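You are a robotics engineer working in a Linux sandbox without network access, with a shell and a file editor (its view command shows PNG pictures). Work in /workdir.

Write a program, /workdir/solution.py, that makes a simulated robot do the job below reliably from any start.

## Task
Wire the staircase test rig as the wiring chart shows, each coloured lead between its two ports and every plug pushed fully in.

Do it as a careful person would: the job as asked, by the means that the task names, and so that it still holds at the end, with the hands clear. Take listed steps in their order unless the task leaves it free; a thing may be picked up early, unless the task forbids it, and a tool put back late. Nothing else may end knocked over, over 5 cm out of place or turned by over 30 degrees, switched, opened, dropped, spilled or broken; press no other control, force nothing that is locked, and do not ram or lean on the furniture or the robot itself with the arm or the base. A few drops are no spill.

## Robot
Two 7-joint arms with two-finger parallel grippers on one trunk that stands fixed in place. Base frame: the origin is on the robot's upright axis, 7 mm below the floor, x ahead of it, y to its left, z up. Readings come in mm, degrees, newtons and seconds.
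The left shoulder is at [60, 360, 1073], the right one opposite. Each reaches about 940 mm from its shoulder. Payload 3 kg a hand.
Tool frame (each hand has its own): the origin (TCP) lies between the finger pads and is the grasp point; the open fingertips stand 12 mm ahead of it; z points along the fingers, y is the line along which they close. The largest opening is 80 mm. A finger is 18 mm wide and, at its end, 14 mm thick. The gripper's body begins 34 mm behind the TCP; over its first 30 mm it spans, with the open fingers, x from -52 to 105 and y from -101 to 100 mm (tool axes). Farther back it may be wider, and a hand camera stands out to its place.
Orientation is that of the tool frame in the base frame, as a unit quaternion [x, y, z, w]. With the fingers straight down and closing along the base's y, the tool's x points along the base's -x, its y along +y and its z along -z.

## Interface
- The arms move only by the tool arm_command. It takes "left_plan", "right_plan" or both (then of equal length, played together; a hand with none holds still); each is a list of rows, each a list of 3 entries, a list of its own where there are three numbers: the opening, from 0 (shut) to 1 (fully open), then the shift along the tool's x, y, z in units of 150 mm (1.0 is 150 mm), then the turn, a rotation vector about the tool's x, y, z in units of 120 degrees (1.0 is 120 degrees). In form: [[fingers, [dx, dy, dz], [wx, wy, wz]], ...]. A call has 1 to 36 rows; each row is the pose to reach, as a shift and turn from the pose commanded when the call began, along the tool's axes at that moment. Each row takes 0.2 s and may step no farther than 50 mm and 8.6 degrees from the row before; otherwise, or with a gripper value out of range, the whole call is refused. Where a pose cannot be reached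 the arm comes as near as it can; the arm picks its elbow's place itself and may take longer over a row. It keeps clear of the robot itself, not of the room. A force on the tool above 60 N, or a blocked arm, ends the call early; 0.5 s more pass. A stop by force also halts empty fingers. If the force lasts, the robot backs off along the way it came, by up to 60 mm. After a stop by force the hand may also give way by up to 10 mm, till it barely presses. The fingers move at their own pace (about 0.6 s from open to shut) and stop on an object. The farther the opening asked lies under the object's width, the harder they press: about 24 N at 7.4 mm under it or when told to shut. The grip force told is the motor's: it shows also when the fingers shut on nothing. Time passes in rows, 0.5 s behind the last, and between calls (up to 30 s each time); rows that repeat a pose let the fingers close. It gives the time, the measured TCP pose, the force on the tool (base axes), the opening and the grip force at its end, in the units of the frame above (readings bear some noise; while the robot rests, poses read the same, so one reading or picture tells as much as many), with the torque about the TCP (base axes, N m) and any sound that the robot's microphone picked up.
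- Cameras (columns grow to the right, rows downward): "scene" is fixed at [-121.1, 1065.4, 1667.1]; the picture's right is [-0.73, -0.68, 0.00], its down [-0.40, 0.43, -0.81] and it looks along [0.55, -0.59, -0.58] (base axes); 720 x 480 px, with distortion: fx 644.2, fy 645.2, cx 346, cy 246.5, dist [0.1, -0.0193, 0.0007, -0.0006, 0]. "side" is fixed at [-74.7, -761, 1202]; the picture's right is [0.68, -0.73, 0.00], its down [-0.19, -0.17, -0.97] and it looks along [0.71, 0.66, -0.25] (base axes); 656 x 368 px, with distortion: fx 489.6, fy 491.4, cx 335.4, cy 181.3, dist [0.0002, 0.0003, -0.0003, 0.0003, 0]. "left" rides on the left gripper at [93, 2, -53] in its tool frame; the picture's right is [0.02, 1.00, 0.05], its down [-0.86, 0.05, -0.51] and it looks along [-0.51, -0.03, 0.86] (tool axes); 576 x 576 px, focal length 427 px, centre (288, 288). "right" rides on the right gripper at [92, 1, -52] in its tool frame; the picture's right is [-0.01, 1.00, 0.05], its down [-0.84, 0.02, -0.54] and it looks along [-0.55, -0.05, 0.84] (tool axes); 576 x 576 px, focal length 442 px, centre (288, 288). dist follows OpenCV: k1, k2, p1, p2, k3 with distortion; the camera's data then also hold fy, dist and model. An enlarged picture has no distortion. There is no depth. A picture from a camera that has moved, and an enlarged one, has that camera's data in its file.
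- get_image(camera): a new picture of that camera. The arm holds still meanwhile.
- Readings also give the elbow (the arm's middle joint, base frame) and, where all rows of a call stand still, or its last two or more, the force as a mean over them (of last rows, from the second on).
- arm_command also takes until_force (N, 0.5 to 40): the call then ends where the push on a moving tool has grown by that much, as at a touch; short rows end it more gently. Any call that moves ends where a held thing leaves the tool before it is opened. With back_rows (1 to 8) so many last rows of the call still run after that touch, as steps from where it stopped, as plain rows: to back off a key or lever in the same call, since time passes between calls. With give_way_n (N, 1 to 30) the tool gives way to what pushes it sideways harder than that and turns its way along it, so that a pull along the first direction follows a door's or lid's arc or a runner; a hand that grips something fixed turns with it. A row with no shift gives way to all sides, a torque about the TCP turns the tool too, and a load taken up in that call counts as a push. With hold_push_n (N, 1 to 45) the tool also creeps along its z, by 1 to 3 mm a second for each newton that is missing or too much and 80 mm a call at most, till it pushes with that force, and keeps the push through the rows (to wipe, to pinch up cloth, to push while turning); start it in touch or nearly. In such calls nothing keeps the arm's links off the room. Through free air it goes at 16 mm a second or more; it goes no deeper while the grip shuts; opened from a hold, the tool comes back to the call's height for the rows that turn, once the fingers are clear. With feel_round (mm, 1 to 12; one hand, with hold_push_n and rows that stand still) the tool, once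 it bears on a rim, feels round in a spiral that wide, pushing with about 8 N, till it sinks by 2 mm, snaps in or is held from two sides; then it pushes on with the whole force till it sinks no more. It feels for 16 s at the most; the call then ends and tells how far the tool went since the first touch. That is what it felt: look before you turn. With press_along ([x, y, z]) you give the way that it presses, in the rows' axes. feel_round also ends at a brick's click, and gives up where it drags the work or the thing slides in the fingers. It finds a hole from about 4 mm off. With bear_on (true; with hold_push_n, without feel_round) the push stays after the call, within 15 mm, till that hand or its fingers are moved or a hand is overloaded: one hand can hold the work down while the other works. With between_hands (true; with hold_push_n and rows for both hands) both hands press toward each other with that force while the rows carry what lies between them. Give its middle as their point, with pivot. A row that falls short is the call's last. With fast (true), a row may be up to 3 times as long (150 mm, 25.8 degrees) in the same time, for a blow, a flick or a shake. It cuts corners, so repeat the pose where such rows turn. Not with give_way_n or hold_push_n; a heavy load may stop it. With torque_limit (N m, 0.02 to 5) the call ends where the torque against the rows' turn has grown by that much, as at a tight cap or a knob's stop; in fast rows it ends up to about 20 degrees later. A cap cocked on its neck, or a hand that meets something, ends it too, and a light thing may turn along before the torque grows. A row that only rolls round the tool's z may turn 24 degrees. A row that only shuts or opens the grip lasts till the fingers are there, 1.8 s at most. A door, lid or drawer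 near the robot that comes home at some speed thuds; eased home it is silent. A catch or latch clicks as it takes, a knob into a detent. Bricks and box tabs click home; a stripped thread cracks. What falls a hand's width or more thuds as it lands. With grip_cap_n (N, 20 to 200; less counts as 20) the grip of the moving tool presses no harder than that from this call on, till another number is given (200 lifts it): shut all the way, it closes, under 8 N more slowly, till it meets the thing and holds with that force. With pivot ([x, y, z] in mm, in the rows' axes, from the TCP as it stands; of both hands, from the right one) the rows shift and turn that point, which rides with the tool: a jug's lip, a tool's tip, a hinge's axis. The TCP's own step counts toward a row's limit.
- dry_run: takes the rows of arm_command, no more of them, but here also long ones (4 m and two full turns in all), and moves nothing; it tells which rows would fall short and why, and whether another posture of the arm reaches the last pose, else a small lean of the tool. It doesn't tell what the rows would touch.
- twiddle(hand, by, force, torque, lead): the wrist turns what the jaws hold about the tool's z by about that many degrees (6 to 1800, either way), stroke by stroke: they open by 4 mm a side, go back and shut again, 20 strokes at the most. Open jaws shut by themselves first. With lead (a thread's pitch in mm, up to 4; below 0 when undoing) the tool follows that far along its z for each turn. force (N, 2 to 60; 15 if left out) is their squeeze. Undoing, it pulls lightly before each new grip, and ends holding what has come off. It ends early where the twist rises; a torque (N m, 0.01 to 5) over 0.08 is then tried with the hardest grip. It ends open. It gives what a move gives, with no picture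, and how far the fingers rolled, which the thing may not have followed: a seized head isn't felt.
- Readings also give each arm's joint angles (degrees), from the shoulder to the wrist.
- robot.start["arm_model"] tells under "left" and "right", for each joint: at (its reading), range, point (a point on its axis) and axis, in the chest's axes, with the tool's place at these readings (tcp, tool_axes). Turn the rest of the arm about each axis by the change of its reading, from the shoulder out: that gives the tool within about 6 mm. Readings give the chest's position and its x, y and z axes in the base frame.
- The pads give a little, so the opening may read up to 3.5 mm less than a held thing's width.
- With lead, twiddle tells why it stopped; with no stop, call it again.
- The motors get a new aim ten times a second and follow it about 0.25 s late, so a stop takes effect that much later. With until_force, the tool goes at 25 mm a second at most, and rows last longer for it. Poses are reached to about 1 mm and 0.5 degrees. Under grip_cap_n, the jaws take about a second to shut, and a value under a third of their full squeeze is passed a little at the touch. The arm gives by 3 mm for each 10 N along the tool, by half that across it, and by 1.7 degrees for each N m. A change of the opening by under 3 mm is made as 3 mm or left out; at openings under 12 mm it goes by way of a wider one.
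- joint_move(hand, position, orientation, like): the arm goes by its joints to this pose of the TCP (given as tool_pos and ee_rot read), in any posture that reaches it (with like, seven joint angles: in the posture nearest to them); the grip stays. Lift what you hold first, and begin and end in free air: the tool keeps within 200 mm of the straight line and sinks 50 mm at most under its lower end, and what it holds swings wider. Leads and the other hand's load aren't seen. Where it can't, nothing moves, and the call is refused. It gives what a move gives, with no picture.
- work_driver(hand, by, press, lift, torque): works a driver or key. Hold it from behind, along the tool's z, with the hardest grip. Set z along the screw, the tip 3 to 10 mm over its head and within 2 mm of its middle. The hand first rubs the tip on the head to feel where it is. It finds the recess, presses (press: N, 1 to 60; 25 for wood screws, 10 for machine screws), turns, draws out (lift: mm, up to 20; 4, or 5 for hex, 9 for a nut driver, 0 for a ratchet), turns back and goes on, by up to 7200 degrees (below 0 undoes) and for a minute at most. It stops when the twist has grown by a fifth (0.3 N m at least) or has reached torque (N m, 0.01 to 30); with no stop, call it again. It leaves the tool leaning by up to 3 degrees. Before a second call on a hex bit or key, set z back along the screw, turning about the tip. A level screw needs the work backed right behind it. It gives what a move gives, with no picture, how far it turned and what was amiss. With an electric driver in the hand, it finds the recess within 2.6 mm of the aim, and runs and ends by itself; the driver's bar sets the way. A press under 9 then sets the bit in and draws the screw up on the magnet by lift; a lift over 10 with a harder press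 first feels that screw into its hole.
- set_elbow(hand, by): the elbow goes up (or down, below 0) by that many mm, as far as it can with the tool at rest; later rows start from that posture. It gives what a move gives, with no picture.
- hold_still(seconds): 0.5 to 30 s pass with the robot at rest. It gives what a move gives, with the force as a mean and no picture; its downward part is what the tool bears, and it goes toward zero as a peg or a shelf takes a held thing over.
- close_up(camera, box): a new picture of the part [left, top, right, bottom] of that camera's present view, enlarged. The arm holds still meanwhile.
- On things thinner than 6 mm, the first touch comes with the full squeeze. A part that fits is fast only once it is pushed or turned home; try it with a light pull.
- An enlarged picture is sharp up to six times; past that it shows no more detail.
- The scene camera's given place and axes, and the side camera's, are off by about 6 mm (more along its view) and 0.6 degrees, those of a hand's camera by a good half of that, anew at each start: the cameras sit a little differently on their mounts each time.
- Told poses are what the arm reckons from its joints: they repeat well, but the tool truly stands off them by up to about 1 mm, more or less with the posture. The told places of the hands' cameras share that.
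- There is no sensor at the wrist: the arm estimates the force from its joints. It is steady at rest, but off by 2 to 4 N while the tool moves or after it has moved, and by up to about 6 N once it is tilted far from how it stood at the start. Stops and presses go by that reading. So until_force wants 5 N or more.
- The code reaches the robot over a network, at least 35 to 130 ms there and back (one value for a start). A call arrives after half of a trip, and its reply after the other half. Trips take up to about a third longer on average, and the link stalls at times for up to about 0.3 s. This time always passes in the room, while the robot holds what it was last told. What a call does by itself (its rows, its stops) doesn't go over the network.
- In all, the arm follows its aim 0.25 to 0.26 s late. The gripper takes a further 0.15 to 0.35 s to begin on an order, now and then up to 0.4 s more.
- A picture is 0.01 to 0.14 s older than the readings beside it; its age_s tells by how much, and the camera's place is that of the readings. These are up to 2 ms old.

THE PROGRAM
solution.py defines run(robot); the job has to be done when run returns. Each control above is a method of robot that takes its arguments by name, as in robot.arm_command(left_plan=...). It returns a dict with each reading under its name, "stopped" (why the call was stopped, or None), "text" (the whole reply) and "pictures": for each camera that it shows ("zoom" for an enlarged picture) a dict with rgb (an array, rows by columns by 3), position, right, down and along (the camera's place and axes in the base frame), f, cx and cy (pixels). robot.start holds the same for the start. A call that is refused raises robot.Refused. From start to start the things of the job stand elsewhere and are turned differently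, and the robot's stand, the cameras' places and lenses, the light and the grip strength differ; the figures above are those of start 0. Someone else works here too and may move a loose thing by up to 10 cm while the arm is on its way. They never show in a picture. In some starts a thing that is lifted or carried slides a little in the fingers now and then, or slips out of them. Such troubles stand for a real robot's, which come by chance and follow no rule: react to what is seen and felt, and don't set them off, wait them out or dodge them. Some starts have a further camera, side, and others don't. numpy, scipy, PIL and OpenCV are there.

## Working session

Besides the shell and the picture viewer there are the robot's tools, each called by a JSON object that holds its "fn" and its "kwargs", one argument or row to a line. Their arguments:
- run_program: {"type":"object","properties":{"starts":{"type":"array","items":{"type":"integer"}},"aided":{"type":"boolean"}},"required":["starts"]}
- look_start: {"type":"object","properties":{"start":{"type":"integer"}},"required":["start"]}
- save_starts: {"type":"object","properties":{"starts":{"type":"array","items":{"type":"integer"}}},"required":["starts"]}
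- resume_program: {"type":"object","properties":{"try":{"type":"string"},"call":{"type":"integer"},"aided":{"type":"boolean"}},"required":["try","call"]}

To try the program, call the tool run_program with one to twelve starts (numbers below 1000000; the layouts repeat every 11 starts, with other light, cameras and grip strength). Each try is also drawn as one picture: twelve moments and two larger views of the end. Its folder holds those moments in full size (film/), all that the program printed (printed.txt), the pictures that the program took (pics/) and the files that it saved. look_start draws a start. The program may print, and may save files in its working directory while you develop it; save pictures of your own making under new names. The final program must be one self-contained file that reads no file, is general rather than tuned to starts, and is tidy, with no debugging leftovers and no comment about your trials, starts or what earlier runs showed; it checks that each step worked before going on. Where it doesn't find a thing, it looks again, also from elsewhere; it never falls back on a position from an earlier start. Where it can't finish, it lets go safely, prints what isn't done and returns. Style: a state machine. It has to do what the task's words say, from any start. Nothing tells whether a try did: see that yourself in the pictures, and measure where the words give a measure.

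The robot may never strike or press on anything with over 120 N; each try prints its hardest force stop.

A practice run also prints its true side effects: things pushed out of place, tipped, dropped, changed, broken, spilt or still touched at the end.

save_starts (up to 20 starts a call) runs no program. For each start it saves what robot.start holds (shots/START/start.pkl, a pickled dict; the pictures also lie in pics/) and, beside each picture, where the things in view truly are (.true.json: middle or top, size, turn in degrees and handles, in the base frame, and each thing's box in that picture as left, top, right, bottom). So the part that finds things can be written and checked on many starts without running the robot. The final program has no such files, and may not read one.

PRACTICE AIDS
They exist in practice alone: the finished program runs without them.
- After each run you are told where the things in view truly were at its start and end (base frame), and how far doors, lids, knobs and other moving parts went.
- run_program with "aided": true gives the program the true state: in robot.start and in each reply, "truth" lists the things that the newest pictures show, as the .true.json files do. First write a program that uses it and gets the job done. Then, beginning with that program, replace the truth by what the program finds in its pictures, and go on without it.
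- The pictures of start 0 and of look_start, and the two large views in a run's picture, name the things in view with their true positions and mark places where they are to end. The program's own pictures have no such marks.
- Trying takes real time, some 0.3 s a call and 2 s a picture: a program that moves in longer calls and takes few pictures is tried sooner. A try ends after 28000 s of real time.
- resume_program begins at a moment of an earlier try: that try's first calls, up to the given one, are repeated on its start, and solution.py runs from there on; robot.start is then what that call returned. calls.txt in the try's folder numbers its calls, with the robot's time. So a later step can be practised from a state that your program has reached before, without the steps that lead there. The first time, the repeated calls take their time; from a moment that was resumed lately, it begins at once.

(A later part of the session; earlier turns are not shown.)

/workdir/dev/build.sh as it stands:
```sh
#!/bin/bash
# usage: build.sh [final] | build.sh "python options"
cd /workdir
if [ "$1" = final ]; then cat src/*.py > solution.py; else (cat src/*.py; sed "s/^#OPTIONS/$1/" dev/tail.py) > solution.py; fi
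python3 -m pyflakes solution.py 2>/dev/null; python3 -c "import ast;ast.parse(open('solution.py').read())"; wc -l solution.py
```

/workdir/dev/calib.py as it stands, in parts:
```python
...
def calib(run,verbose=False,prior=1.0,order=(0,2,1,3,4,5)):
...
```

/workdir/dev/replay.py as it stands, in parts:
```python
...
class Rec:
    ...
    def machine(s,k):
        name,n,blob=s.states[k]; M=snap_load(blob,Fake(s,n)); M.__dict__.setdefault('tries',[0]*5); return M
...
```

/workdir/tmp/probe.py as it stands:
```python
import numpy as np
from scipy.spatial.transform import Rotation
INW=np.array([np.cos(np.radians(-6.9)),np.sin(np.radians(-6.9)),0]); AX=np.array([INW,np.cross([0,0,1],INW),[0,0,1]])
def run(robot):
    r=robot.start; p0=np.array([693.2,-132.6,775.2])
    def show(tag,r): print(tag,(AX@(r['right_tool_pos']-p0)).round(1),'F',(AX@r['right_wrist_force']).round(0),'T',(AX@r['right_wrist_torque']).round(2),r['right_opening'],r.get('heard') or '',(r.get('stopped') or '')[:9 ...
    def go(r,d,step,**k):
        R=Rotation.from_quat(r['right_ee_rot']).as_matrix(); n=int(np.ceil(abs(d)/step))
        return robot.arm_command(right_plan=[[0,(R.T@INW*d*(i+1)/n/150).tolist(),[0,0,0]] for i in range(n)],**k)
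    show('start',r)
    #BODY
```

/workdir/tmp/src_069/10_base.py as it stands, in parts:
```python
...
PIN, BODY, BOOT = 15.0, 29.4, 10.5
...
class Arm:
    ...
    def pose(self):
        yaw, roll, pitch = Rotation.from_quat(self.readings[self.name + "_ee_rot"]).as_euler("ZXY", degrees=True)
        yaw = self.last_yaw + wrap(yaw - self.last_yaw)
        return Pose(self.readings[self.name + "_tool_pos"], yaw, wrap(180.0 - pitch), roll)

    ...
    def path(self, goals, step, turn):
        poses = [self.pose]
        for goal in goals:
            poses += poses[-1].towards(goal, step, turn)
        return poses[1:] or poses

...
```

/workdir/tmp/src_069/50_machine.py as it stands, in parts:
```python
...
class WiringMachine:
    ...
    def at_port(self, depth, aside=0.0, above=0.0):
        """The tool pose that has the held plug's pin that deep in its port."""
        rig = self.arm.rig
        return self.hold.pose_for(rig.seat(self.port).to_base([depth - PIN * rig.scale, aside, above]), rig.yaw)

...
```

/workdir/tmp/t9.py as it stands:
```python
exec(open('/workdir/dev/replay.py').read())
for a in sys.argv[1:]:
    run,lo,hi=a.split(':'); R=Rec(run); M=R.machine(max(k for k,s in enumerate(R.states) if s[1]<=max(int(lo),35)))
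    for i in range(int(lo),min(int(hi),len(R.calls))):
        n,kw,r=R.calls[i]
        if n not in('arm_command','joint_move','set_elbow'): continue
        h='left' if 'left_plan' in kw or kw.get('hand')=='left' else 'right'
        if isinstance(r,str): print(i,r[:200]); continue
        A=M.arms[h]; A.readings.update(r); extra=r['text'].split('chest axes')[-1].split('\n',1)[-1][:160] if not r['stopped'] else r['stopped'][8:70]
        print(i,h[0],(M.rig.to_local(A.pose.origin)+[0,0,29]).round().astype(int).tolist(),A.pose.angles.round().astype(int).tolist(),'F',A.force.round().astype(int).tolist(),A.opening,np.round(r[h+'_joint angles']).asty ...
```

View /workdir/runs/069_start500010/film.png

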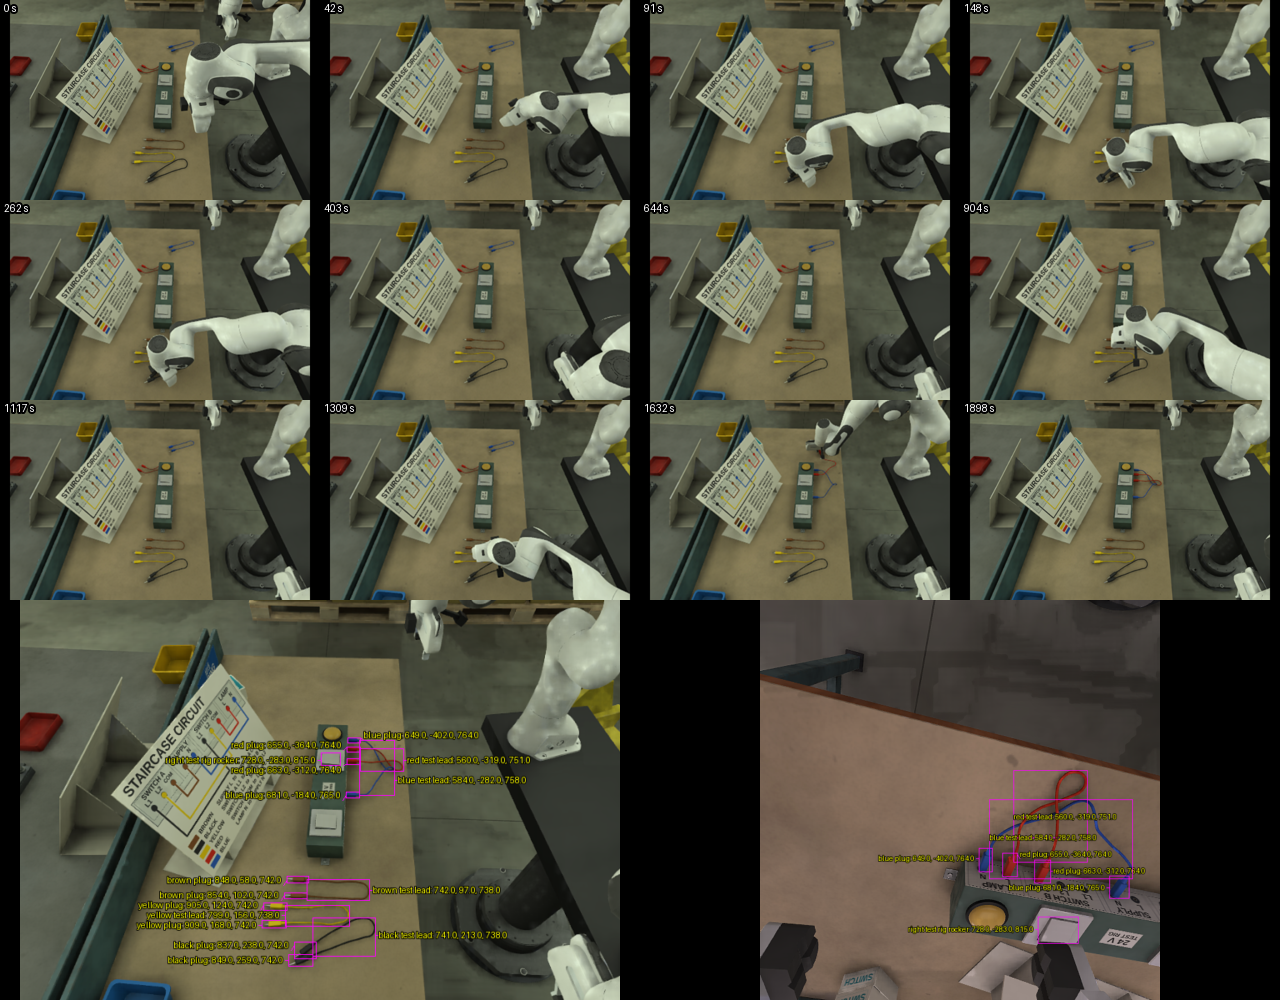

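```bash
cd /workdir && cat > tmp/t21.py <<'E'
exec(open('/workdir/dev/calib.py').read())
for r in ('069_start500010','057_start300008'):
    print(r); calib(r,True,order=range(6))
E
python3 tmp/t21.py; awk '$1>=40 && $1<=110' runs/069_start500010/calls.txt | awk '{printf "%s:%s:%s ", $1,$2,substr($4,1,5)}'; dev/build.sh "DEV_CLOCK=900; DEV_TROUBLES=2"
```

```text
069_start500010
right [6 7 4 5 3 9 8 2 0 1] [ 687.96 -214.2   768.99] -8.29 1.0 [-0.   -0.    0.   -0.06  0.14  0.22] 0.05 bench 740.0
right [4 8 9 5 7 6] [ 689.63 -214.32  765.  ] -8.45 1.019 [ 0.66 -1.36 -3.46  0.1   0.02  0.34] 0.08 bench 735.4
right [6 9 7 8 4 5 3 2 1 0] [ 691.26 -212.74  766.54] -8.53 1.027 [ 1.22 -0.36 -5.61 -0.1   0.12  0.38] 0.08 bench 736.8
right [7 6 8 4 9 3 5] [ 691.36 -211.52  764.39] -8.66 1.023 [ 3.29 -0.71 -3.22  0.07 -0.    0.5 ] 0.16 bench 734.7
right [2 6 5 4 3] [ 691.13 -211.09  764.37] -8.57 1.027 [ 2.29 -1.14 -3.86  0.03  0.2   0.5 ] 0.32 bench 734.6
right [5 8 7 6 9] [ 691.13 -211.12  764.73] -8.56 1.027 [ 2.59 -1.17 -4.1  -0.03  0.15  0.45] 0.35 bench 735.0
left [0 2 1 7 4 8 9 3 5 6] [ 685.12 -210.91  765.6 ] -8.22 1.0 [-0.    0.    0.    0.07  0.21  0.33] 0.06 bench 736.6
left [4 3 2 1 0] [ 689.7  -213.02  761.94] -8.41 1.012 [ 0.47 -0.45  1.85  0.03  0.07  0.44] 0.06 bench 732.6
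left [3 4 2 1 5 0 6 7 8 9] [ 690.2  -212.22  761.96] -8.41 1.012 [1.29 0.12 1.94 0.1  0.08 0.43] 0.05 bench 732.6
left [4 2 5 1 3 6 0] [ 689.44 -212.01  761.77] -8.55 1.015 [ 1.39 -0.66  0.21  0.06  0.04  0.5 ] 0.21 bench 732.3
left [3 4 5] [ 689.31 -211.95  761.35] -8.62 1.016 [ 1.47 -0.68 -0.34  0.12  0.03  0.56] 0.26 bench 731.9
left [2 1 0] [ 689.34 -211.95  761.05] -8.58 1.018 [ 1.33 -0.85 -0.66  0.14  0.06  0.55] 0.29 bench 731.5
057_start300008
left [2 0 5 4 6 1 8 7 9 3] [ 686.74 -213.54  762.1 ] -8.52 1.0 [ 0.   -0.   -0.   -0.01 -0.04 -0.07] 0.06 bench 733.1
left [0 1 4 5 2 3] [ 690.14 -213.39  761.06] -8.28 1.013 [-0.52  0.69 -1.79 -0.04  0.23 -0.2 ] 0.08 bench 731.7
left [1 0 2 3 4 5 6 7 8 9] [ 691.67 -212.99  762.6 ] -8.16 1.019 [ 0.83  1.94 -3.64 -0.15  0.18 -0.27] 0.08 bench 733.1
left [6 4 5 2 3 1 0] [ 691.02 -212.03  764.26] -8.12 1.022 [ 1.16  0.91 -6.25 -0.43  0.2  -0.22] 0.34 bench 734.6
left [4 2 5] [ 690.94 -212.07  764.13] -8.15 1.023 [ 1.36  0.88 -6.55 -0.41  0.17 -0.21] 0.33 bench 734.5
left [2 1 3] [ 690.95 -212.05  764.27] -8.15 1.024 [ 1.16  0.79 -6.91 -0.45  0.2  -0.19] 0.35 bench 734.6
right [7 9 8 4 6 3 5 1 0 2] [ 686.79 -210.35  769.26] -8.12 1.0 [ 0.   -0.    0.   -0.01  0.03  0.05] 0.05 bench 740.3
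right [8 9 6 7 5] [ 689.21 -211.26  764.81] -8.39 1.021 [ 0.54 -1.62 -3.09  0.12 -0.22  0.2 ] 0.05 bench 735.2
right [9 8 7 6 5 4 3 1 2 0] [ 690.98 -211.97  766.04] -8.48 1.028 [-0.78  0.11 -4.75  0.08 -0.16  0.26] 0.07 bench 736.2
right [4 3 5 6 7 8 9] [ 690.61 -211.36  765.09] -8.62 1.028 [ 0.14 -0.98 -4.29  0.07 -0.2   0.36] 0.15 bench 735.3
right [4 5 6] [ 691.14 -211.88  765.79] -8.87 1.02 [ 1.71 -0.61 -2.06 -0.01 -0.5   0.45] 0.23 bench 736.2
right [8 7] [ 691.16 -211.88  765.76] -8.88 1.021 [ 1.8  -0.65 -2.23 -0.01 -0.52  0.45] 0.24 bench 736.2
40:61.5:get_i 41:64.3:arm_c 42:64.4:get_i 43:68.4:arm_c 44:70.3:arm_c 45:70.4:get_i 46:73.8:arm_c 47:73.9:get_i 48:76.7:arm_c 49:76.8:get_i 50:80.0:arm_c 51:83.2:arm_c 52:83.3:get_i 53:86.3:arm_c 54:86.3:dry_r 55:91.3:arm_c 56:93.0:arm_c 57:95.2:arm_c 58:96.8:arm_c 59:100.2:arm_c 60:105.2:arm_c 61:119.8:arm_c 62:124.2:arm_c 63:128.8:arm_c 64:128.8:get_i 65:132.1:arm_c 66:132.1:get_i 67:140.2:arm_c 68:140.3:get_i 69:143.1:arm_c 70:143.2:dry_r 71:148.3:arm_c 72:150.0:arm_c 73:152.2:arm_c 74:153.6:arm_c 75:157.1:arm_c 76:162.1:arm_c 77:176.9:arm_c 78:181.2:arm_c 79:185.0:arm_c 80:185.0:get_i 81:187.7:arm_c 82:187.7:get_i 83:192.3:arm_c 84:192.3:get_i 85:195.8:arm_c 86:195.8:dry_r 87:200.8:arm_c 88:202.5:arm_c 89:204.8:arm_c 90:206.3:arm_c 91:209.8:arm_c 92:214.8:arm_c 93:229.6:arm_c 94:233.8:arm_c 95:237.6:arm_c 96:237.7:get_i 97:241.0:arm_c 98:241.1:get_i 99:248.3:arm_c 100:248.3:get_i 101:255.1:arm_c 102:255.1:dry_r 103:260.2:arm_c 104:261.9:arm_c 105:264.1:arm_c 106:265.7:arm_c 107:269.1:arm_c 108:274.1:arm_c 109:288.4:arm_c 110:293.0:arm_c 1805 solution.py
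```

{"fn": "run_program", "kwargs": {
  "starts": [500010],
  "aided": true
}}

```text
start 500010: the program ran to its end; ended at 906 s after 417 calls; force stops 0; side effects: the hand isn't clear of sr red b; picture: runs/070_start500010/film.png
truly, at the start (base frame, mm): brown test lead middle [742.0, 97.0, 738.0]; brown plug middle [854.0, 102.0, 742.0], turned -99.0 degrees; brown plug middle [848.0, 58.0, 742.0], turned -99.0 degrees; black test lead middle [741.0, 212.0, 738.0]; black plug middle [849.0, 259.0, 742.0], turned -74.0 degrees; black plug middle [837.0, 238.0, 742.0], turned -61.0 degrees; yellow test lead middle [799.0, 156.0, 738.0]; yellow plug middle [909.0, 168.0, 742.0], turned -91.0 degrees; yellow plug middle [905.0, 124.0, 742.0], turned -100.0 degrees; red test lead middle [780.0, -454.0, 739.0]; red plug middle [890.0, -451.0, 742.0], turned -130.0 degrees; red plug middle [861.0, -485.0, 742.0], turned -130.0 degrees; blue test lead middle [547.0, -678.0, 738.0]; blue plug middle [644.0, -621.0, 742.0], turned -71.0 degrees; blue plug middle [658.0, -663.0, 742.0], turned -71.0 degrees; left test rig rocker middle [760.0, -64.0, 815.0], turned to -6.0 degrees (shut -6.0, open 6.0)
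truly, at the end (base frame, mm): brown test lead middle [588.0, -108.0, 749.0]; brown plug middle [687.0, -145.0, 764.0], turned -99.0 degrees; brown plug middle [695.0, -94.0, 764.0], turned -98.0 degrees; black test lead middle [615.0, -126.0, 749.0]; black plug middle [706.0, -17.0, 764.0], turned -98.0 degrees; black plug middle [674.0, -235.0, 765.0], turned -99.0 degrees; yellow test lead middle [601.0, -151.0, 762.0]; yellow plug middle [668.0, -274.0, 764.0], turned -99.0 degrees; yellow plug middle [700.0, -56.0, 764.0], turned -98.0 degrees; red test lead middle [780.0, -454.0, 739.0]; red plug middle [890.0, -451.0, 742.0], turned -130.0 degrees; red plug middle [861.0, -485.0, 742.0], turned -130.0 degrees; blue test lead middle [585.0, -282.0, 758.0]; blue plug middle [649.0, -402.0, 764.0], turned -99.0 degrees; blue plug middle [681.0, -184.0, 764.0], turned -99.0 degrees; boxed wall switch middle [1040.0, -598.0, 836.0], turned -56.0 degrees
truly, parts that move: left test rig rocker turns from -6 (shut) to 6 (open) degrees: -6 at the start, -6 to -6 on the way, -6 at the end; right test rig rocker turns from -6 (shut) to 6 (open) degrees: -6 at the start, -6 to -6 on the way, -6 at the end
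```

```bash
cd /workdir && cut -c1-200 runs/070_start500010/printed.txt; python3 tmp/t9.py 070_start500010:0:100 | cut -c1-200
```

```text
[0 0s] locate_rig 
[6 10s] calibrate 
[32 52s] read_chart 
[36 58s] survey 
[49 81s] choose 
[49 81s] approach black cord left [ 49. 442.] [31.  0.] op 13 -> [ 15. 508.] 52
[52 88s] touch_down black cord left [ 48. 442.] [29.  0.] op 13 -> [ 13. 509.] 49
[56 98s] grip 
[58 100s] drag 
[65 115s] survey 
[69 121s] choose 
[69 121s] approach black plug left [ 81. 486.] [17. 18.] op 26
[71 125s] touch_down black plug left [ 80. 485.] [17. 18.] op 26
[75 134s] grip 
[77 136s] carry 
[79 154s] aim 
[84 161s] insert port 0 tilt 18.9 place [-18.   -0.   13.5] free 15.0
[87 167s] push depth 7.3 off [ 0.2 -0.7]
[89 170s] release 
[94 179s] check_seat 
[94 179s] survey 
[99 187s] choose 
[99 187s] approach black plug left [-48. 487.] [53.  0.] op 26 -> [-87. 379.] 47
[101 191s] touch_down black plug left [-48. 489.] [53.  0.] op 26 -> [-87. 379.] 47
[105 200s] grip 
[107 202s] drag 
[114 219s] survey 
[118 224s] choose 
[118 224s] approach black plug right [-106.  394.] [69. 18.] op 26
[121 234s] touch_down black plug right [-106.  393.] [69. 18.] op 26
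[125 242s] grip 
[127 244s] carry 
[129 265s] aim 
[134 273s] insert port 5 tilt 17.2 place [-18.2  -0.   14.6] free 15.0
[146 289s] push depth 7.2 off [0.5 1.5]
[148 293s] release 
[153 302s] check_seat 
[153 302s] survey 
[158 312s] choose 
[158 312s] approach brown cord left [-48. 292.] [-22.   0.] op 9 -> [-165.  570.] -77
[161 319s] touch_down brown cord left [-67. 315.] [-100.    0.] op 18 -> [-165.  600.] -148
[165 331s] grip 
[167 333s] drag 
[174 357s] survey 
[178 365s] choose 
[178 365s] approach brown plug left [-88. 441.] [-63.  18.] op 23
[180 368s] touch_down brown plug left [-89. 440.] [-63.  18.] op 23
[184 377s] grip 
[186 379s] carry 
[188 396s] aim 
[193 403s] insert port 2 tilt 19.3 place [-17.4  -0.   13. ] free 15.0
[196 410s] push depth 8.2 off [ 0.4 -0.5]
[198 413s] release 
[203 422s] check_seat 
[203 422s] survey 
[208 430s] choose 
[208 430s] approach brown plug right [-66. 372.] [51. 18.] op 26
[211 438s] touch_down brown plug right [-66. 372.] [51. 18.] op 26
[215 447s] grip 
[217 449s] carry 
[219 466s] aim 
[224 472s] insert port 3 tilt 18.2 place [-18.1   0.   15.5] free 15.0
[227 479s] push depth 7.5 off [0.6 0.1]
[229 482s] release 
[235 492s] check_seat 
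[235 492s] survey 
   untwist l -123 -46
[240 501s] choose 
[240 501s] approach yellow cord left [-19. 397.] [81.  0.] op 18 -> [-105.  480.] 64
[243 507s] touch_down yellow cord left [-18. 399.] [-101.    0.] op 18 -> [-105.  420.] -104
[247 522s] grip 
[249 524s] drag 
[256 540s] survey 
[260 546s] choose 
[260 546s] approach yellow plug left [ 55. 368.] [-13.  18.] op 26
[262 549s] touch_down yellow plug left [ 56. 369.] [-15.  18.] op 26
[266 558s] grip 
[268 560s] carry 
[270 576s] aim 
[275 582s] insert port 1 tilt 18.8 place [-17.5  -0.   13.1] free 15.0
[278 588s] push depth 7.6 off [ 0.6 -0.5]
[280 592s] release 
[286 602s] check_seat 
[286 602s] survey 
[291 611s] choose 
[291 611s] approach yellow plug left [ 27. 373.] [29.  0.] op 26 -> [-66. 358.] 43
[293 614s] touch_down yellow plug left [ 27. 374.] [29.  0.] op 26 -> [-66. 358.] 43
[297 624s] grip 
[299 626s] drag 
[306 642s] survey 
[310 647s] choose 
[310 647s] approach yellow plug right [-67. 354.] [43. 18.] op 26
[313 656s] touch_down yellow plug right [-67. 355.] [43. 18.] op 26
[317 665s] grip 
[319 666s] carry 
[321 687s] aim 
[326 695s] insert port 6 tilt 18.1 place [-16.3   0.   14.8] free 15.0
[329 701s] push depth 7.5 off [ 0.5 -0.1]
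[331 705s] release 
[337 715s] check_seat 
[337 715s] survey 
[342 723s] choose 
[342 723s] approach blue plug right [   8. -419.] [19. 18.] op 26
[344 726s] touch_down blue plug right [   8. -415.] [19. 18.] op 26
[348 735s] grip 
[350 737s] carry 
[351 750s] aim 
[356 758s] insert port 9 tilt 18.1 place [-14.9   0.   14.7] free 15.0
[359 764s] push depth 7.1 off [0.6 0. ]
[361 768s] release 
[367 778s] check_seat 
[367 778s] survey 
[372 788s] choose 
[372 788s] approach blue plug right [  -1. -407.] [-47.  18.] op 26
   untwist r -76 -49
[375 793s] touch_down blue plug right [  -2. -404.] [-47.  18.] op 26
[379 802s] grip 
[381 804s] carry 
[383 826s] aim 
[388 834s] insert port 4 tilt 17.9 place [-18.2  -0.   15.7] free 15.0
[391 840s] push depth 7.7 off [0.6 0. ]
[393 844s] release 
[399 853s] check_seat 
[399 853s] survey 
[404 862s] choose 
[404 862s] approach red plug right [ 201. -246.] [166. -25.] op 36 -> [ 102. -418.] 118
   untwist r -98 -51
[407 872s] survey 
[407 872s] choose 
[407 872s] approach red cord right [  66. -265.] [-69. -40.] op 26 -> [-165. -510.] -51
   untwist r -121 -49
[410 884s] survey 
[410 884s] choose 
[410 884s] approach red plug right [ 202. -241.] [164. -25.] op 31 -> [ 101. -418.] 117
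[413 897s] touch_down red plug right [ 202. -242.] [164. -25.] op 36 -> [ 101. -418.] 117
DEV STOP
real 967
                                                                                                                                                                                                        
0 r [-198, -290, 313] [0, 0, 0] F [2, 0, 1] 79.9 [-7, -24, -8, 146, -4, 57, -12] 
1 l [-223, 191, 257] [-6, 26, 0] F [-2, 1, -1] 79.9 [26, 1, 14, 136, -35, 25, 62] 
3 l [-336, 640, 313] [0, 0, 0] F [-1, 0, 0] 79.9 [10, -25, -25, 146, -12, 58, -6] 
4 r [-176, -44, 257] [7, 26, 0] F [0, -2, 4] 79.9 [1, -15, 16, 158, -4, 11, 14] 
6 r [-189, -50, 229] [0, 27, 0] F [3, 1, 1] 79.9 [-11, -14, 27, 161, -13, 6, 30] 
8 r [-8, -112, 142] [-8, -4, 0] F [1, 2, 1] 79.9 [-15, 28, 19, 111, -11, 47, 19] 
10 r [-90, -203, 164] [37, 32, 0] F [2, -1, -1] 79.9 [-83, 26, 72, 149, 8, 3, -61] 
12 r [-80, -4, 161] [-48, 30, 0] F [0, 0, 2] 79.9 [96, 59, -74, 127, 50, 35, 42] 
14 r [-74, -8, 69] [-9, 22, 0] F [2, 2, 4] 79.9 [66, 42, -40, 126, 69, 11, -22] 
16 r [-75, -130, 68] [-9, 22, 1] F [3, 1, 1] 79.9 [49, 35, -34, 130, 86, 8, -53] 
18 r [-198, -289, 314] [0, 0, 0] F [2, 1, 0] 79.9 [112, 36, -131, 145, 30, 64, -39] 
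19 r [-198, -290, 313] [0, 0, 0] F [2, 2, 0] 79.9 [-20, -24, 4, 146, 2, 57, -17] 
20 l [-199, 50, 222] [-16, 26, 0] F [1, 2, -3] 79.9 [40, 20, 9, 116, -39, 27, 64] 
22 l [-23, 111, 143] [-9, -5, 0] F [-2, 1, 0] 79.9 [28, 61, 15, 52, -11, 73, 32] 
24 l [-102, 209, 160] [-53, 31, 0] F [-2, 2, -2] 79.9 [-5, 32, 34, 122, -21, 4, -12] 
26 l [-97, -8, 156] [31, 29, 0] F [0, -1, 0] 79.9 [71, 56, -29, 68, -6, 56, 88] 
28 l [-88, 11, 71] [-9, 21, 0] F [-3, 2, 0] 79.9 [57, 54, -13, 83, -7, 28, 48] 
30 l [-88, 132, 71] [-8, 21, 0] F [0, 2, -3] 79.9 [50, 44, -13, 103, -8, 17, 41] 
32 l [-167, 110, 365] [-21, 47, 0] F [-1, 2, -3] 79.9 [79, 5, -39, 123, -54, 14, 68] 
34 l [-163, -41, 366] [-4, 47, 0] F [-1, 1, -1] 79.9 [85, 26, -33, 94, -36, 40, 78] 
36 l [-10, 379, 358] [-9, 8, 0] F [1, 0, 0] 79.9 [38, 25, -27, 86, 11, 64, 1] 
38 l [-143, 91, 294] [-8, -9, 0] F [-2, 2, 0] 79.9 [54, 32, -17, 79, 14, 79, 27] 
40 l [-90, 400, 358] [-9, -6, 0] F [0, -1, -3] 79.9 [39, 18, -28, 93, 9, 78, 1] 
42 l [-337, 638, 313] [0, 0, 0] F [0, 1, -1] 79.9 [24, -30, -37, 146, -20, 60, 1] 
43 r [7, -382, 360] [-8, 8, 0] F [2, 0, 1] 79.9 [-23, 8, 1, 107, 2, 58, -15] 
45 r [-130, -94, 289] [-9, -8, -1] F [3, -1, 2] 79.9 [-7, -2, 15, 126, 3, 64, 15] 
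47 r [-76, -403, 354] [-8, -5, 1] F [1, 0, 1] 79.9 [-22, 2, -4, 111, -1, 71, -17] 
49 r [-198, -291, 312] [0, 0, 0] F [2, 1, 1] 79.9 [-20, -24, 4, 146, 1, 57, -17] 
50 l [49, 441, 130] [31, 0, 0] F [-1, 0, 0] 79.9 [27, 54, -24, 70, 23, 61, 32] 
52 l [47, 442, 130] [29, 0, 0] F [0, 0, -1] 12.9 [27, 54, -24, 70, 22, 60, 30] 
54 l [47, 442, 18] [29, 0, 0] F [1, 2, 0] 12.9 [26, 66, -22, 66, 26, 53, 29] 
55 l [48, 442, 11] [29, 0, 0] F [-3, 2, 2] 13.3 [25, 67, -22, 65, 26, 53, 29] 
56 l [48, 442, 11] [29, 0, 0] F [-3, 1, 2] 13.3 [25, 67, -22, 65, 26, 53, 29] 
57 l [48, 442, 11] [30, 0, 0] F [-2, 3, 1] 3.0 [25, 67, -22, 65, 26, 53, 29] 
58 l [14, 510, 25] [49, 0, 0] F [-1, 0, -2] 3.0 [25, 59, -25, 79, 30, 48, 39] 
59 l [14, 510, 12] [49, 0, 0] F [1, 2, -2] 3.0 [24, 60, -25, 79, 30, 47, 39] 
60 l [14, 510, 12] [49, 0, 0] F [1, 2, -2] 22.9 [24, 60, -25, 79, 30, 47, 39] 
61 l [14, 509, 58] [49, 0, 0] F [-1, 0, -1] 22.9 [26, 55, -26, 81, 28, 50, 40] 
62 l [14, 509, 58] [49, 0, 0] F [-1, 0, -1] 0.0 [26, 55, -26, 81, 28, 50, 40] 
63 l [14, 510, 57] [49, 0, 0] F [0, 0, 0] 79.5 [25, 55, -26, 81, 28, 50, 40] 
64 l [13, 510, 130] [49, 0, 0] F [0, 0, -2] 79.5 [28, 49, -30, 82, 27, 56, 40] 
65 l [-143, 89, 293] [-8, -9, 0] F [0, 2, -1] 79.5 [53, 32, -15, 79, 12, 78, 28] 
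67 l [-90, 400, 359] [-9, -6, 0] F [1, 1, -2] 79.5 [37, 17, -25, 93, 8, 78, 1] 
69 l [81, 488, 130] [17, 18, 1] F [-2, 1, -2] 79.5 [29, 54, -27, 78, 19, 37, 18] 
71 l [80, 485, 130] [17, 18, 0] F [0, 1, -2] 25.9 [29, 53, -26, 79, 20, 36, 17] 
73 l [79, 485, 20] [17, 18, 0] F [2, 2, 1] 25.9 [25, 65, -23, 73, 21, 30, 18] 
74 l [80, 485, 13] [17, 18, 0] F [0, 1, 3] 26.3 [25, 66, -22, 72, 21, 30, 18] 
75 l [80, 485, 13] [17, 18, 0] F [-1, 1, 3] 26.3 [25, 66, -22, 72, 21, 30, 18] 
76 l [80, 485, 13] [17, 18, 0] F [-1, 0, 2] 11.8 [25, 66, -22, 72, 21, 30, 18] 
77 l [-83, 262, 87] [-8, 18, 0] F [-1, 0, -2] 11.8 [48, 37, -20, 114, 16, 14, 11] 
78 l [-81, 195, 89] [-9, 18, 0] F [-2, 0, -1] 11.8 [54, 41, -22, 108, 14, 19, 18] 
79 l [-81, 195, 62] [-8, 18, 0] F [-2, 0, -3] 11.8 [53, 44, -20, 107, 15, 16, 18] 
80 r [-92, -43, 125] [70, 32, 0] F [4, 0, 2] 79.9 [4, 18, 6, 132, 65, 28, -118] 
82 l [-81, 195, 47] [-8, 18, 0] F [-2, 2, 1] 11.8 [52, 46, -19, 106, 16, 15, 18] 
84 l [-40, 195, 36] [-9, 19, 0] F [-1, 0, -1] 11.8 [49, 52, -18, 96, 15, 18, 17] 
85 l [-40, 195, 35] [-8, 19, 0] F [-1, 2, -2] 11.8 [49, 52, -18, 96, 15, 18, 18] 
86 l [-29, 195, 35] [-8, 19, 0] F [-6, 3, -3] 11.8 [50, 54, -19, 93, 18, 19, 16] 
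87 l [-22, 195, 35] [-8, 19, 0] F [-18, 10, 2] 11.8 [49, 55, -20, 91, 17, 21, 16] heard: snap
88 l [-22, 195, 36] [-9, 18, 0] F [-30, 14, 4] 11.8 [49, 55, -20, 91, 17, 21, 16] 
89 l [-22, 195, 35] [-9, 19, 0] F [-5, 4, -2] 11.8 [49, 54, -19, 91, 17, 20, 16] 
90 l [-21, 195, 37] [-9, 19, 0] F [0, 1, 0] 21.8 [49, 54, -19, 91, 17, 20, 16] 
91 l [-21, 194, 57] [-9, 19, 0] F [0, -1, -3] 21.8 [50, 52, -20, 92, 17, 21, 16] 
92 l [-21, 194, 57] [-9, 19, 0] F [0, -1, -2] 79.9 [50, 52, -20, 92, 17, 21, 16] 
93 l [-21, 195, 130] [-9, 19, 0] F [-2, 0, -1] 79.9 [52, 44, -23, 95, 14, 27, 17] 
94 r [-197, -292, 313] [0, 0, 0] F [4, 0, 1] 79.9 [-16, -23, 0, 146, 0, 57, -16] 
95 l [-144, 90, 295] [-9, -9, 0] F [-1, 1, -2] 79.9 [55, 32, -18, 80, 14, 78, 26] 
97 l [-92, 401, 358] [-8, -6, 0] F [0, 1, -2] 79.9 [40, 17, -29, 93, 9, 78, 1] 
99 l [-47, 488, 130] [53, 0, 0] F [0, 2, 0] 79.9 [38, 40, -35, 101, 29, 49, 43] 
```

```bash
cd /workdir && cat > solution.py <<'E'
def run(robot):
    s=robot.start
    print({k:s[k] for k in ('clock','left_tool_pos','left_ee_rot','left_wrist_force','left_opening','right_tool_pos','right_wrist_force','right_opening','stopped')})
E
cp solution.py tmp/probe.py
awk '$1>=400' runs/069_start500010/calls.txt | awk '{printf "%s:%.1f%s ", $1,$2-p,($4=="arm_command"?"":":" substr($4,1,5)); p=$2}'; echo
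cat > tmp/t22.py <<'E'
exec(open('/workdir/dev/replay.py').read())
import glob,os
from multiprocessing import Pool
def one(run):
    R=Rec(run); out={'left':[], 'right':[]}
    for k,(name,n,_) in enumerate(R.states):
        if name=='touch_down' and k+1<len(R.states):
            M=R.machine(k); n1=R.states[k+1][1]
            if n1-n!=4 or not M.job.width: continue
            r=R.calls[n1-1][2]; a=M.job.arm
            out[a.name].append(f"{r[a.name+'_tool_pos'][2]-M.job.pose.origin[2]:.1f}{'' if r['stopped'] else '*'}{'' if M.job.plug else 'c'}")
    return f"{run} L-R {M.arms['left'].rig.bench-M.arms['right'].rig.bench:.1f}\n  L {' '.join(out['left'])}\n  R {' '.join(out['right'])}"
runs=[os.path.basename(os.path.dirname(f)) for f in sorted(glob.glob('/workdir/runs/056*/record.pkl')+glob.glob('/workdir/runs/070*/record.pkl'))]
with Pool(8) as p: print('\n'.join(p.map(one,runs)))
E
python3 tmp/t22.py
```

```text
400:1296.6 401:0.1:get_i 402:5.2 403:3.4 404:0.0:get_i 405:3.4 406:0.1:dry_r 407:4.8 408:1.6 409:2.1 410:1.6 411:3.5 412:5.0 413:14.9 414:2.9 415:5.5:joint 416:3.8 417:0.1:get_i 418:2.9 419:0.1:get_i 420:4.1 421:2.3 422:0.1:get_i 423:2.6 424:0.1:dry_r 425:4.8 426:1.9 427:0.7 428:1.2 429:13.5 430:1.5 431:4.4 432:0.0:close 433:1.2 434:0.1:close 435:2.7 436:0.7 437:2.9 438:2.3 439:2.0 440:1.2 441:1.2 442:0.7 443:2.0 444:1.3 445:1.8 446:1.8 447:1.2 448:0.8 449:0.7 450:0.8 451:0.8 452:3.0 453:4.1 454:2.2 455:0.1:get_i 456:2.9 457:0.0:get_i 458:3.1 459:0.1:get_i 460:1.8 461:0.1:dry_r 462:4.8 463:2.1 464:0.8 465:1.1 466:14.8 467:7.8 468:1.5 469:3.5 470:0.1:close 471:1.2 472:0.1:close 473:2.6 474:0.8 475:3.1 476:2.4 477:1.2 478:1.2 479:0.7 480:1.6 481:1.2 482:1.4 483:3.4 484:4.2 485:2.1 486:0.1:get_i 487:3.0 488:0.1:get_i 489:4.9 490:0.0:get_i 491:2.6 492:0.0:dry_r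 493:4.8 494:1.9 495:0.7 496:1.2 497:14.7 498:1.4 499:1.2 500:2.1 501:1.0 502:1.6 503:3.4 504:3.4 505:0.1:get_i 506:2.0 507:5.2:joint 508:1.6 509:0.0:get_i 510:2.9 511:0.1:get_i 512:1.8 513:0.1:dry_r 514:4.9 515:2.1 516:0.8 517:1.1 518:13.2 519:1.4 520:4.4 521:0.1:close 522:1.2 523:0.0:close 524:2.6 525:0.8 526:3.0 527:2.4 528:1.1 529:1.2 530:0.8 531:1.1 532:1.3 533:1.5 534:3.5 535:4.1 536:2.0 537:0.1:get_i 538:2.8 539:0.1:get_i 540:3.6 541:0.1:get_i 542:1.7 543:0.1:dry_r 544:4.9 545:2.0 546:0.7 547:1.3 548:14.6 549:1.8 550:1.4 551:4.0 552:0.1:close 553:1.2 554:0.0:close 555:2.7 556:0.7 557:3.0 558:2.2 559:1.1 560:1.0 561:1.4 562:1.2 563:1.6 564:3.5 565:4.1 566:1.8 567:0.0:get_i 568:2.6 569:0.1:get_i 570:2.9 571:4.6 572:0.1:get_i 573:2.6 574:0.1:dry_r 575:5.0 576:1.6 577:2.2 578:1.6 579:3.5 580:5.1 581:14.9 582:4.2 583:3.8 584:0.0:get_i 585:3.0 586:0.1:get_i 587:6.9 588:0.1:get_i 589:2.4 590:0.1:dry_r 591:4.9 592:1.6 593:2.2 594:1.5 595:3.5 596:5.0 597:14.4 598:4.5 599:3.8 600:0.0:get_i 601:3.0 602:0.1:get_i 603:4.9 604:0.0:get_i 605:8.4 606:0.0:dry_r 607:5.0 608:1.5 609:2.1 610:1.6 611:3.4 612:5.0 613:14.3 614:4.5 615:3.8 616:0.1:get_i 617:2.6 618:0.1:get_i 619:4.2 620:0.0:get_i 621:2.7 622:0.1:dry_r 623:5.0 624:1.8 625:2.3 626:1.4 627:3.5 628:4.9 629:14.9 630:4.1 
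056_start114 L-R -1.1
  L 1.2 1.4 1.0 1.3 1.1c 1.2 1.1
  R 0.3 0.3 0.2c 0.3 0.2 0.1c 0.0 0.0
056_start115 L-R -0.2
  L 1.7c 1.6 1.8 1.7c 1.3 1.5c 1.5 1.9
  R 0.6 0.4 0.6 0.5* 0.4 0.7c 0.6 0.7
056_start116 L-R 1.2
  L -0.6 -0.8* -0.3c -0.8* -0.6 -0.7 -0.5 -0.7*
  R 0.7c 0.3 0.3 0.8c 0.8 0.7
056_start117 L-R 0.2
  L -0.3 -0.3* -0.2* -0.2* -0.2
  R -0.4* -0.7*c -0.5* -0.3* -0.4* -0.4*c -0.5 -0.4
056_start118 L-R 0.6
  L 0.3 0.1 -0.1*c -0.1c -0.3 -0.2 0.1*c 0.1 0.0
  R -0.0 -0.1* -0.1 0.2c -0.0 -0.0
056_start119 L-R -0.0
  L 0.5*c 0.2 0.7 0.5c 0.4 0.5 0.6c 0.3 0.7
  R 1.0 0.9 0.9c 1.0 0.8 1.0c 1.1 0.9*
056_start120 L-R 0.9
  L 0.2 -0.0 0.2* 0.2 0.2*c -0.1 0.2
  R 0.5 0.5 0.3c 0.4c 0.5 0.5
056_start121 L-R 0.1
  L 0.3 0.3 0.3c -0.5 -0.4 -0.5*c -0.3* -0.1
  R 0.1 -0.0* 0.4c -0.0 -0.2
056_start122 L-R 0.3
  L 0.1 0.1* 0.2c -0.0 0.3 0.4c 0.2 0.2
  R 0.6 0.6 0.2c 0.4 0.4 0.7c 0.6 0.4
056_start123 L-R -2.4
  L 1.8 2.0c 2.0c 2.0 1.8 2.0c 1.8 1.9
  R -1.7* -1.7* -1.4*c -1.2c -1.7* -1.1* -1.1*c -1.4* -0.5
056_start124 L-R -0.3
  L 0.8 1.1 0.8c 1.0 0.9 1.1c 1.0c 0.8* 1.0
  R 0.8c 0.8 0.7 0.8c 0.8 0.7
056_start125 L-R -0.5
  L -0.7 -0.8c -0.6*c -0.9c -0.5c -0.7*c -1.2c -0.8* -0.7c -0.8c -0.7 -0.4*c -0.5*
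  R 0.1c -0.1 -0.1* 0.0 -0.1 0.1c 0.3c -0.3 0.2 0.2 0.3 0.4*
070_start500010 L-R 1.8
  L -1.2*c -1.2* -1.0* -1.0*c -1.0* -0.9c -1.1* -1.0
  R 1.6 1.6 1.6 1.4 1.4
```

{"fn": "resume_program", "kwargs": {
  "try": "069_start500010",
  "call": 56
}}

```text
start 500010: the program ran to its end; ended at 93 s after 0 calls; force stops 0; side effects: none; picture: runs/071_start500010/film.png
truly, at the start (base frame, mm): brown test lead middle [742.0, 97.0, 738.0]; brown plug middle [854.0, 102.0, 742.0], turned -99.0 degrees; brown plug middle [848.0, 58.0, 742.0], turned -99.0 degrees; black test lead middle [741.0, 212.0, 738.0]; black plug middle [849.0, 259.0, 742.0], turned -74.0 degrees; black plug middle [837.0, 238.0, 742.0], turned -61.0 degrees; yellow test lead middle [799.0, 156.0, 738.0]; yellow plug middle [909.0, 168.0, 742.0], turned -91.0 degrees; yellow plug middle [905.0, 124.0, 742.0], turned -100.0 degrees; red test lead middle [780.0, -454.0, 739.0]; red plug middle [890.0, -451.0, 742.0], turned -130.0 degrees; red plug middle [861.0, -485.0, 742.0], turned -130.0 degrees; blue test lead middle [547.0, -678.0, 738.0]; blue plug middle [644.0, -621.0, 742.0], turned -71.0 degrees; blue plug middle [658.0, -663.0, 742.0], turned -71.0 degrees; left test rig rocker middle [760.0, -64.0, 815.0], turned to -6.0 degrees (shut -6.0, open 6.0)
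truly, at the end (base frame, mm): brown test lead middle [742.0, 97.0, 738.0]; brown plug middle [854.0, 102.0, 742.0], turned -99.0 degrees; brown plug middle [848.0, 58.0, 742.0], turned -99.0 degrees; black test lead middle [741.0, 212.0, 738.0]; black plug middle [849.0, 259.0, 742.0], turned -74.0 degrees; black plug middle [837.0, 238.0, 742.0], turned -61.0 degrees; yellow test lead middle [799.0, 156.0, 738.0]; yellow plug middle [909.0, 168.0, 742.0], turned -91.0 degrees; yellow plug middle [905.0, 124.0, 742.0], turned -100.0 degrees; red test lead middle [780.0, -454.0, 739.0]; red plug middle [890.0, -451.0, 742.0], turned -130.0 degrees; red plug middle [861.0, -485.0, 742.0], turned -130.0 degrees; blue test lead middle [547.0, -678.0, 738.0]; blue plug middle [644.0, -621.0, 742.0], turned -71.0 degrees; blue plug middle [658.0, -663.0, 742.0], turned -71.0 degrees; left test rig rocker middle [760.0, -64.0, 815.0], turned to -6.0 degrees (shut -6.0, open 6.0)
truly, parts that move: left test rig rocker turns from -6 (shut) to 6 (open) degrees: -6 at the start, -6 to -6 on the way, -6 at the end; right test rig rocker turns from -6 (shut) to 6 (open) degrees: -6 at the start, -6 to -6 on the way, -6 at the end
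{'clock': 93.0, 'left_tool_pos': [801.8, 216.2, 747.8], 'left_ee_rot': [-0.252, 0.968, 0.0, -0.002], 'left_wrist_force': [1.3, 1.9, -2.0], 'left_opening': 12.9, 'right_tool_pos': [450.3, -470.4, 1047.9], 'right_wrist_force': [1.4, 1.4, 0.7], 'right_opening': 79.9, 'stopped': "stopped in row 5 (left hand): the force on the tool changed by as much as was asked; the commanded pose now lies on the row's line, as far along as the tool got"}
```

```bash
cd /workdir && cp tmp/probe.py solution.py && grep -n "\.bench\|arm\.rig\|watcher\.rig" src/*.py | cut -c1-170; cat > tmp/t23.py <<'E'
exec(open('/workdir/dev/replay.py').read())
import glob,os
from multiprocessing import Pool
def one(run):
    R=Rec(run); t={'left':[], 'right':[]}; h={'left':[], 'right':[]}
    for k,(name,n,_) in enumerate(R.states):
        if name=='touch_down' and k+1<len(R.states):
            M=R.machine(k); n1=R.states[k+1][1]
            if n1-n!=4 or not M.job.width: continue
            r=R.calls[n1-1][2]; a=M.job.arm
            t[a.name].append(r[a.name+'_tool_pos'][2]-M.job.pose.origin[2])
        if name=='insert':
            M=R.machine(k); h[M.arm.name].append(M.at_port(PIN).origin[2]-M.arm.rig.origin[2])
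    M=R.machine(len(R.states)-1)
    return [(run,a,np.median(t[a]),np.median(h[a]),M.gaps[:5].mean() if a=='left' else M.gaps[5:].mean(), M.gaps[:5].max() if a=='left' else M.gaps[5:].max()) for a in t]
runs=[os.path.basename(os.path.dirname(f)) for f in sorted(glob.glob('/workdir/runs/056*/record.pkl'))]
with Pool(8) as p: A=sum(p.map(one,runs),[])
A.sort(key=lambda a:a[2])
for a in A: print(a[0][-3:],a[1][0],'touch %.1f  tcp over port %.1f  inspect gap %.1f max %.1f'%a[2:])
X=np.array([a[2:] for a in A]); print(np.polyfit(X[:,0],X[:,1],1),np.polyfit(X[:,0],X[:,2],1))
E
python3 tmp/t23.py
```

```text
src/20_rig.py:9:        self.bench = self.origin[2] - PORT_HEIGHT * scale
src/20_rig.py:14:        return self.to_base([x, y, self.bench + height - self.origin[2]])
src/30_see.py:153:    level = (rig.bench + HALF_BODY * rig.scale) * UP
src/30_see.py:222:        return bool(np.all(points[..., 2] - self.rig.bench > self.tops[self.index(points)] + 4.0))
src/40_plan.py:96:            place[2] = arm.rig.bench + touch_height(tilt)
src/40_plan.py:145:            lifted = [pose.at_height(arm.rig.bench + height) for pose in poses]
src/40_plan.py:281:            target = rig.spot(x, y, point[2] - rig.bench)
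src/50_machine.py:81:            ends = [pose.at_height(max(pose.origin[2], self.rig.bench + SAFE_HEIGHT)) for pose in ends]
src/50_machine.py:137:        if self.arm.pose.origin[2] < self.rig.bench + height - 5:
src/50_machine.py:138:            self.draw_to(self.arm.pose.at_height(self.rig.bench + height))
src/50_machine.py:153:                lowest = arm.rig.bench + touch_height(arm.pose.tilt)
src/50_machine.py:175:        rig = self.arm.rig
src/50_machine.py:183:        ahead, _, above = self.rig.axes.T @ (self.arm.rig.ports[self.port] - self.at_port(PIN).origin)
src/50_machine.py:194:        seat = watcher.rig.seat(self.port)
src/50_machine.py:204:        seat = self.arm.rig.seat(port)
src/50_machine.py:250:            self.rig, arm.rig, arm.mount = rig, rig, mount
src/50_machine.py:349:        self.travel(self.arm, planned.pose.at_height(self.rig.bench + SAFE_HEIGHT))
src/50_machine.py:366:        above = job.pose.at_height(self.rig.bench + ROCKER_HEIGHT)
src/50_machine.py:440:        arm, rig = self.arm, self.arm.rig
src/50_machine.py:449:        watched = self.other_arm.rig
src/50_machine.py:487:        arm, inward, free_depth = self.arm, self.arm.rig.inward, self.free_depth()
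src/50_machine.py:509:        arm, inward = self.arm, self.arm.rig.inward
src/50_machine.py:523:        arm, inward = self.arm, self.arm.rig.inward
src/50_machine.py:538:        arm, inward = self.arm, self.arm.rig.inward
src/50_machine.py:562:        arm, rig = self.arm, self.arm.rig
src/50_machine.py:568:        self.travel(arm, pose.at_height(rig.bench + SAFE_HEIGHT))
src/50_machine.py:578:            picture = self.look_from(arm, arm.rig.spot(-80, arm.side * 108, 235), arm.rig.spot(-20, arm.side * 108))
123 r touch -1.4  tcp over port 6.7  inspect gap -0.8 max -0.4
125 l touch -0.7  tcp over port 7.1  inspect gap -0.6 max -0.4
116 l touch -0.7  tcp over port 7.4  inspect gap -0.6 max -0.2
117 r touch -0.4  tcp over port 7.1  inspect gap -0.7 max -0.4
117 l touch -0.2  tcp over port 7.6  inspect gap -0.4 max -0.2
121 l touch -0.2  tcp over port 7.4  inspect gap 0.2 max 0.4
118 r touch -0.0  tcp over port 8.0  inspect gap 0.4 max 0.8
121 r touch -0.0  tcp over port 8.0  inspect gap 0.2 max 0.4
118 l touch 0.0  tcp over port 8.3  inspect gap 0.5 max 0.6
125 r touch 0.1  tcp over port 7.9  inspect gap -0.1 max 0.2
120 l touch 0.2  tcp over port 8.3  inspect gap 0.4 max 0.4
122 l touch 0.2  tcp over port 7.9  inspect gap 0.3 max 0.6
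114 r touch 0.2  tcp over port 8.3  inspect gap 0.6 max 1.0
122 r touch 0.5  tcp over port 8.3  inspect gap 0.5 max 1.2
120 r touch 0.5  tcp over port 8.2  inspect gap 0.2 max 0.6
119 l touch 0.5  tcp over port 8.8  inspect gap 0.6 max 0.6
115 r touch 0.6  tcp over port 8.0  inspect gap 0.8 max 0.8
116 r touch 0.7  tcp over port 8.6  inspect gap 0.8 max 1.0
124 r touch 0.8  tcp over port 8.7  inspect gap 0.2 max 0.6
119 r touch 0.9  tcp over port 8.6  inspect gap 0.7 max 1.0
124 l touch 1.0  tcp over port 8.6  inspect gap 0.8 max 1.0
114 l touch 1.2  tcp over port 9.3  inspect gap 0.2 max 0.4
115 l touch 1.6  tcp over port 9.1  inspect gap 0.9 max 1.0
123 l touch 1.9  tcp over port 9.7  inspect gap 0.6 max 0.8
[0.91 7.88] [0.53 0.06]
```

{"fn": "resume_program", "kwargs": {
  "try": "069_start500010",
  "call": 437
}}

```text
start 500010: the program ran to its end; ended at 1405 s after 0 calls; force stops 0; side effects: sr blue a is still touched; picture: runs/072_start500010/film.png
truly, at the start (base frame, mm): brown test lead middle [742.0, 97.0, 738.0]; brown plug middle [854.0, 102.0, 742.0], turned -99.0 degrees; brown plug middle [848.0, 58.0, 742.0], turned -99.0 degrees; black test lead middle [741.0, 212.0, 738.0]; black plug middle [849.0, 259.0, 742.0], turned -74.0 degrees; black plug middle [837.0, 238.0, 742.0], turned -61.0 degrees; yellow test lead middle [799.0, 156.0, 738.0]; yellow plug middle [909.0, 168.0, 742.0], turned -91.0 degrees; yellow plug middle [905.0, 124.0, 742.0], turned -100.0 degrees; red test lead middle [780.0, -454.0, 739.0]; red plug middle [890.0, -451.0, 742.0], turned -130.0 degrees; red plug middle [861.0, -485.0, 742.0], turned -130.0 degrees; blue test lead middle [547.0, -678.0, 738.0]; blue plug middle [644.0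, -621.0, 742.0], turned -71.0 degrees; blue plug middle [658.0, -663.0, 742.0], turned -71.0 degrees; left test rig rocker middle [760.0, -64.0, 815.0], turned to -6.0 degrees (shut -6.0, open 6.0)
truly, at the end (base frame, mm): brown test lead middle [742.0, 97.0, 738.0]; brown plug middle [854.0, 102.0, 742.0], turned -99.0 degrees; brown plug middle [848.0, 58.0, 742.0], turned -99.0 degrees; black test lead middle [741.0, 213.0, 738.0]; black plug middle [849.0, 259.0, 742.0], turned -74.0 degrees; black plug middle [838.0, 238.0, 742.0], turned -60.0 degrees; yellow test lead middle [799.0, 156.0, 738.0]; yellow plug middle [909.0, 168.0, 742.0], turned -91.0 degrees; yellow plug middle [905.0, 124.0, 742.0], turned -100.0 degrees; red test lead middle [780.0, -454.0, 739.0]; red plug middle [890.0, -451.0, 742.0], turned -130.0 degrees; red plug middle [861.0, -485.0, 742.0], turned -130.0 degrees; blue test lead middle [547.0, -487.0, 744.0]; blue plug middle [642.0, -401.0, 765.0], turned -99.0 degrees; blue plug middle [631.0, -618.0, 742.0], turned -136.0 degrees; right test rig rocker middle [728.0, -283.0, 815.0], turned to -6.0 degrees (shut -6.0, open 6.0)
truly, parts that move: left test rig rocker turns from -6 (shut) to 6 (open) degrees: -6 at the start, -6 to -6 on the way, -6 at the end; right test rig rocker turns from -6 (shut) to 6 (open) degrees: -6 at the start, -6 to -6 on the way, -6 at the end
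{'clock': 1404.9, 'left_tool_pos': [600.7, -140.4, 861.1], 'left_ee_rot': [0.662, 0.697, -0.19, 0.2], 'left_wrist_force': [0.4, 2.6, -1.3], 'left_opening': 79.9, 'right_tool_pos': [638.2, -400.9, 773.3], 'right_wrist_force': [-5.6, 2.3, 2.7], 'right_opening': 11.8, 'stopped': None}
```

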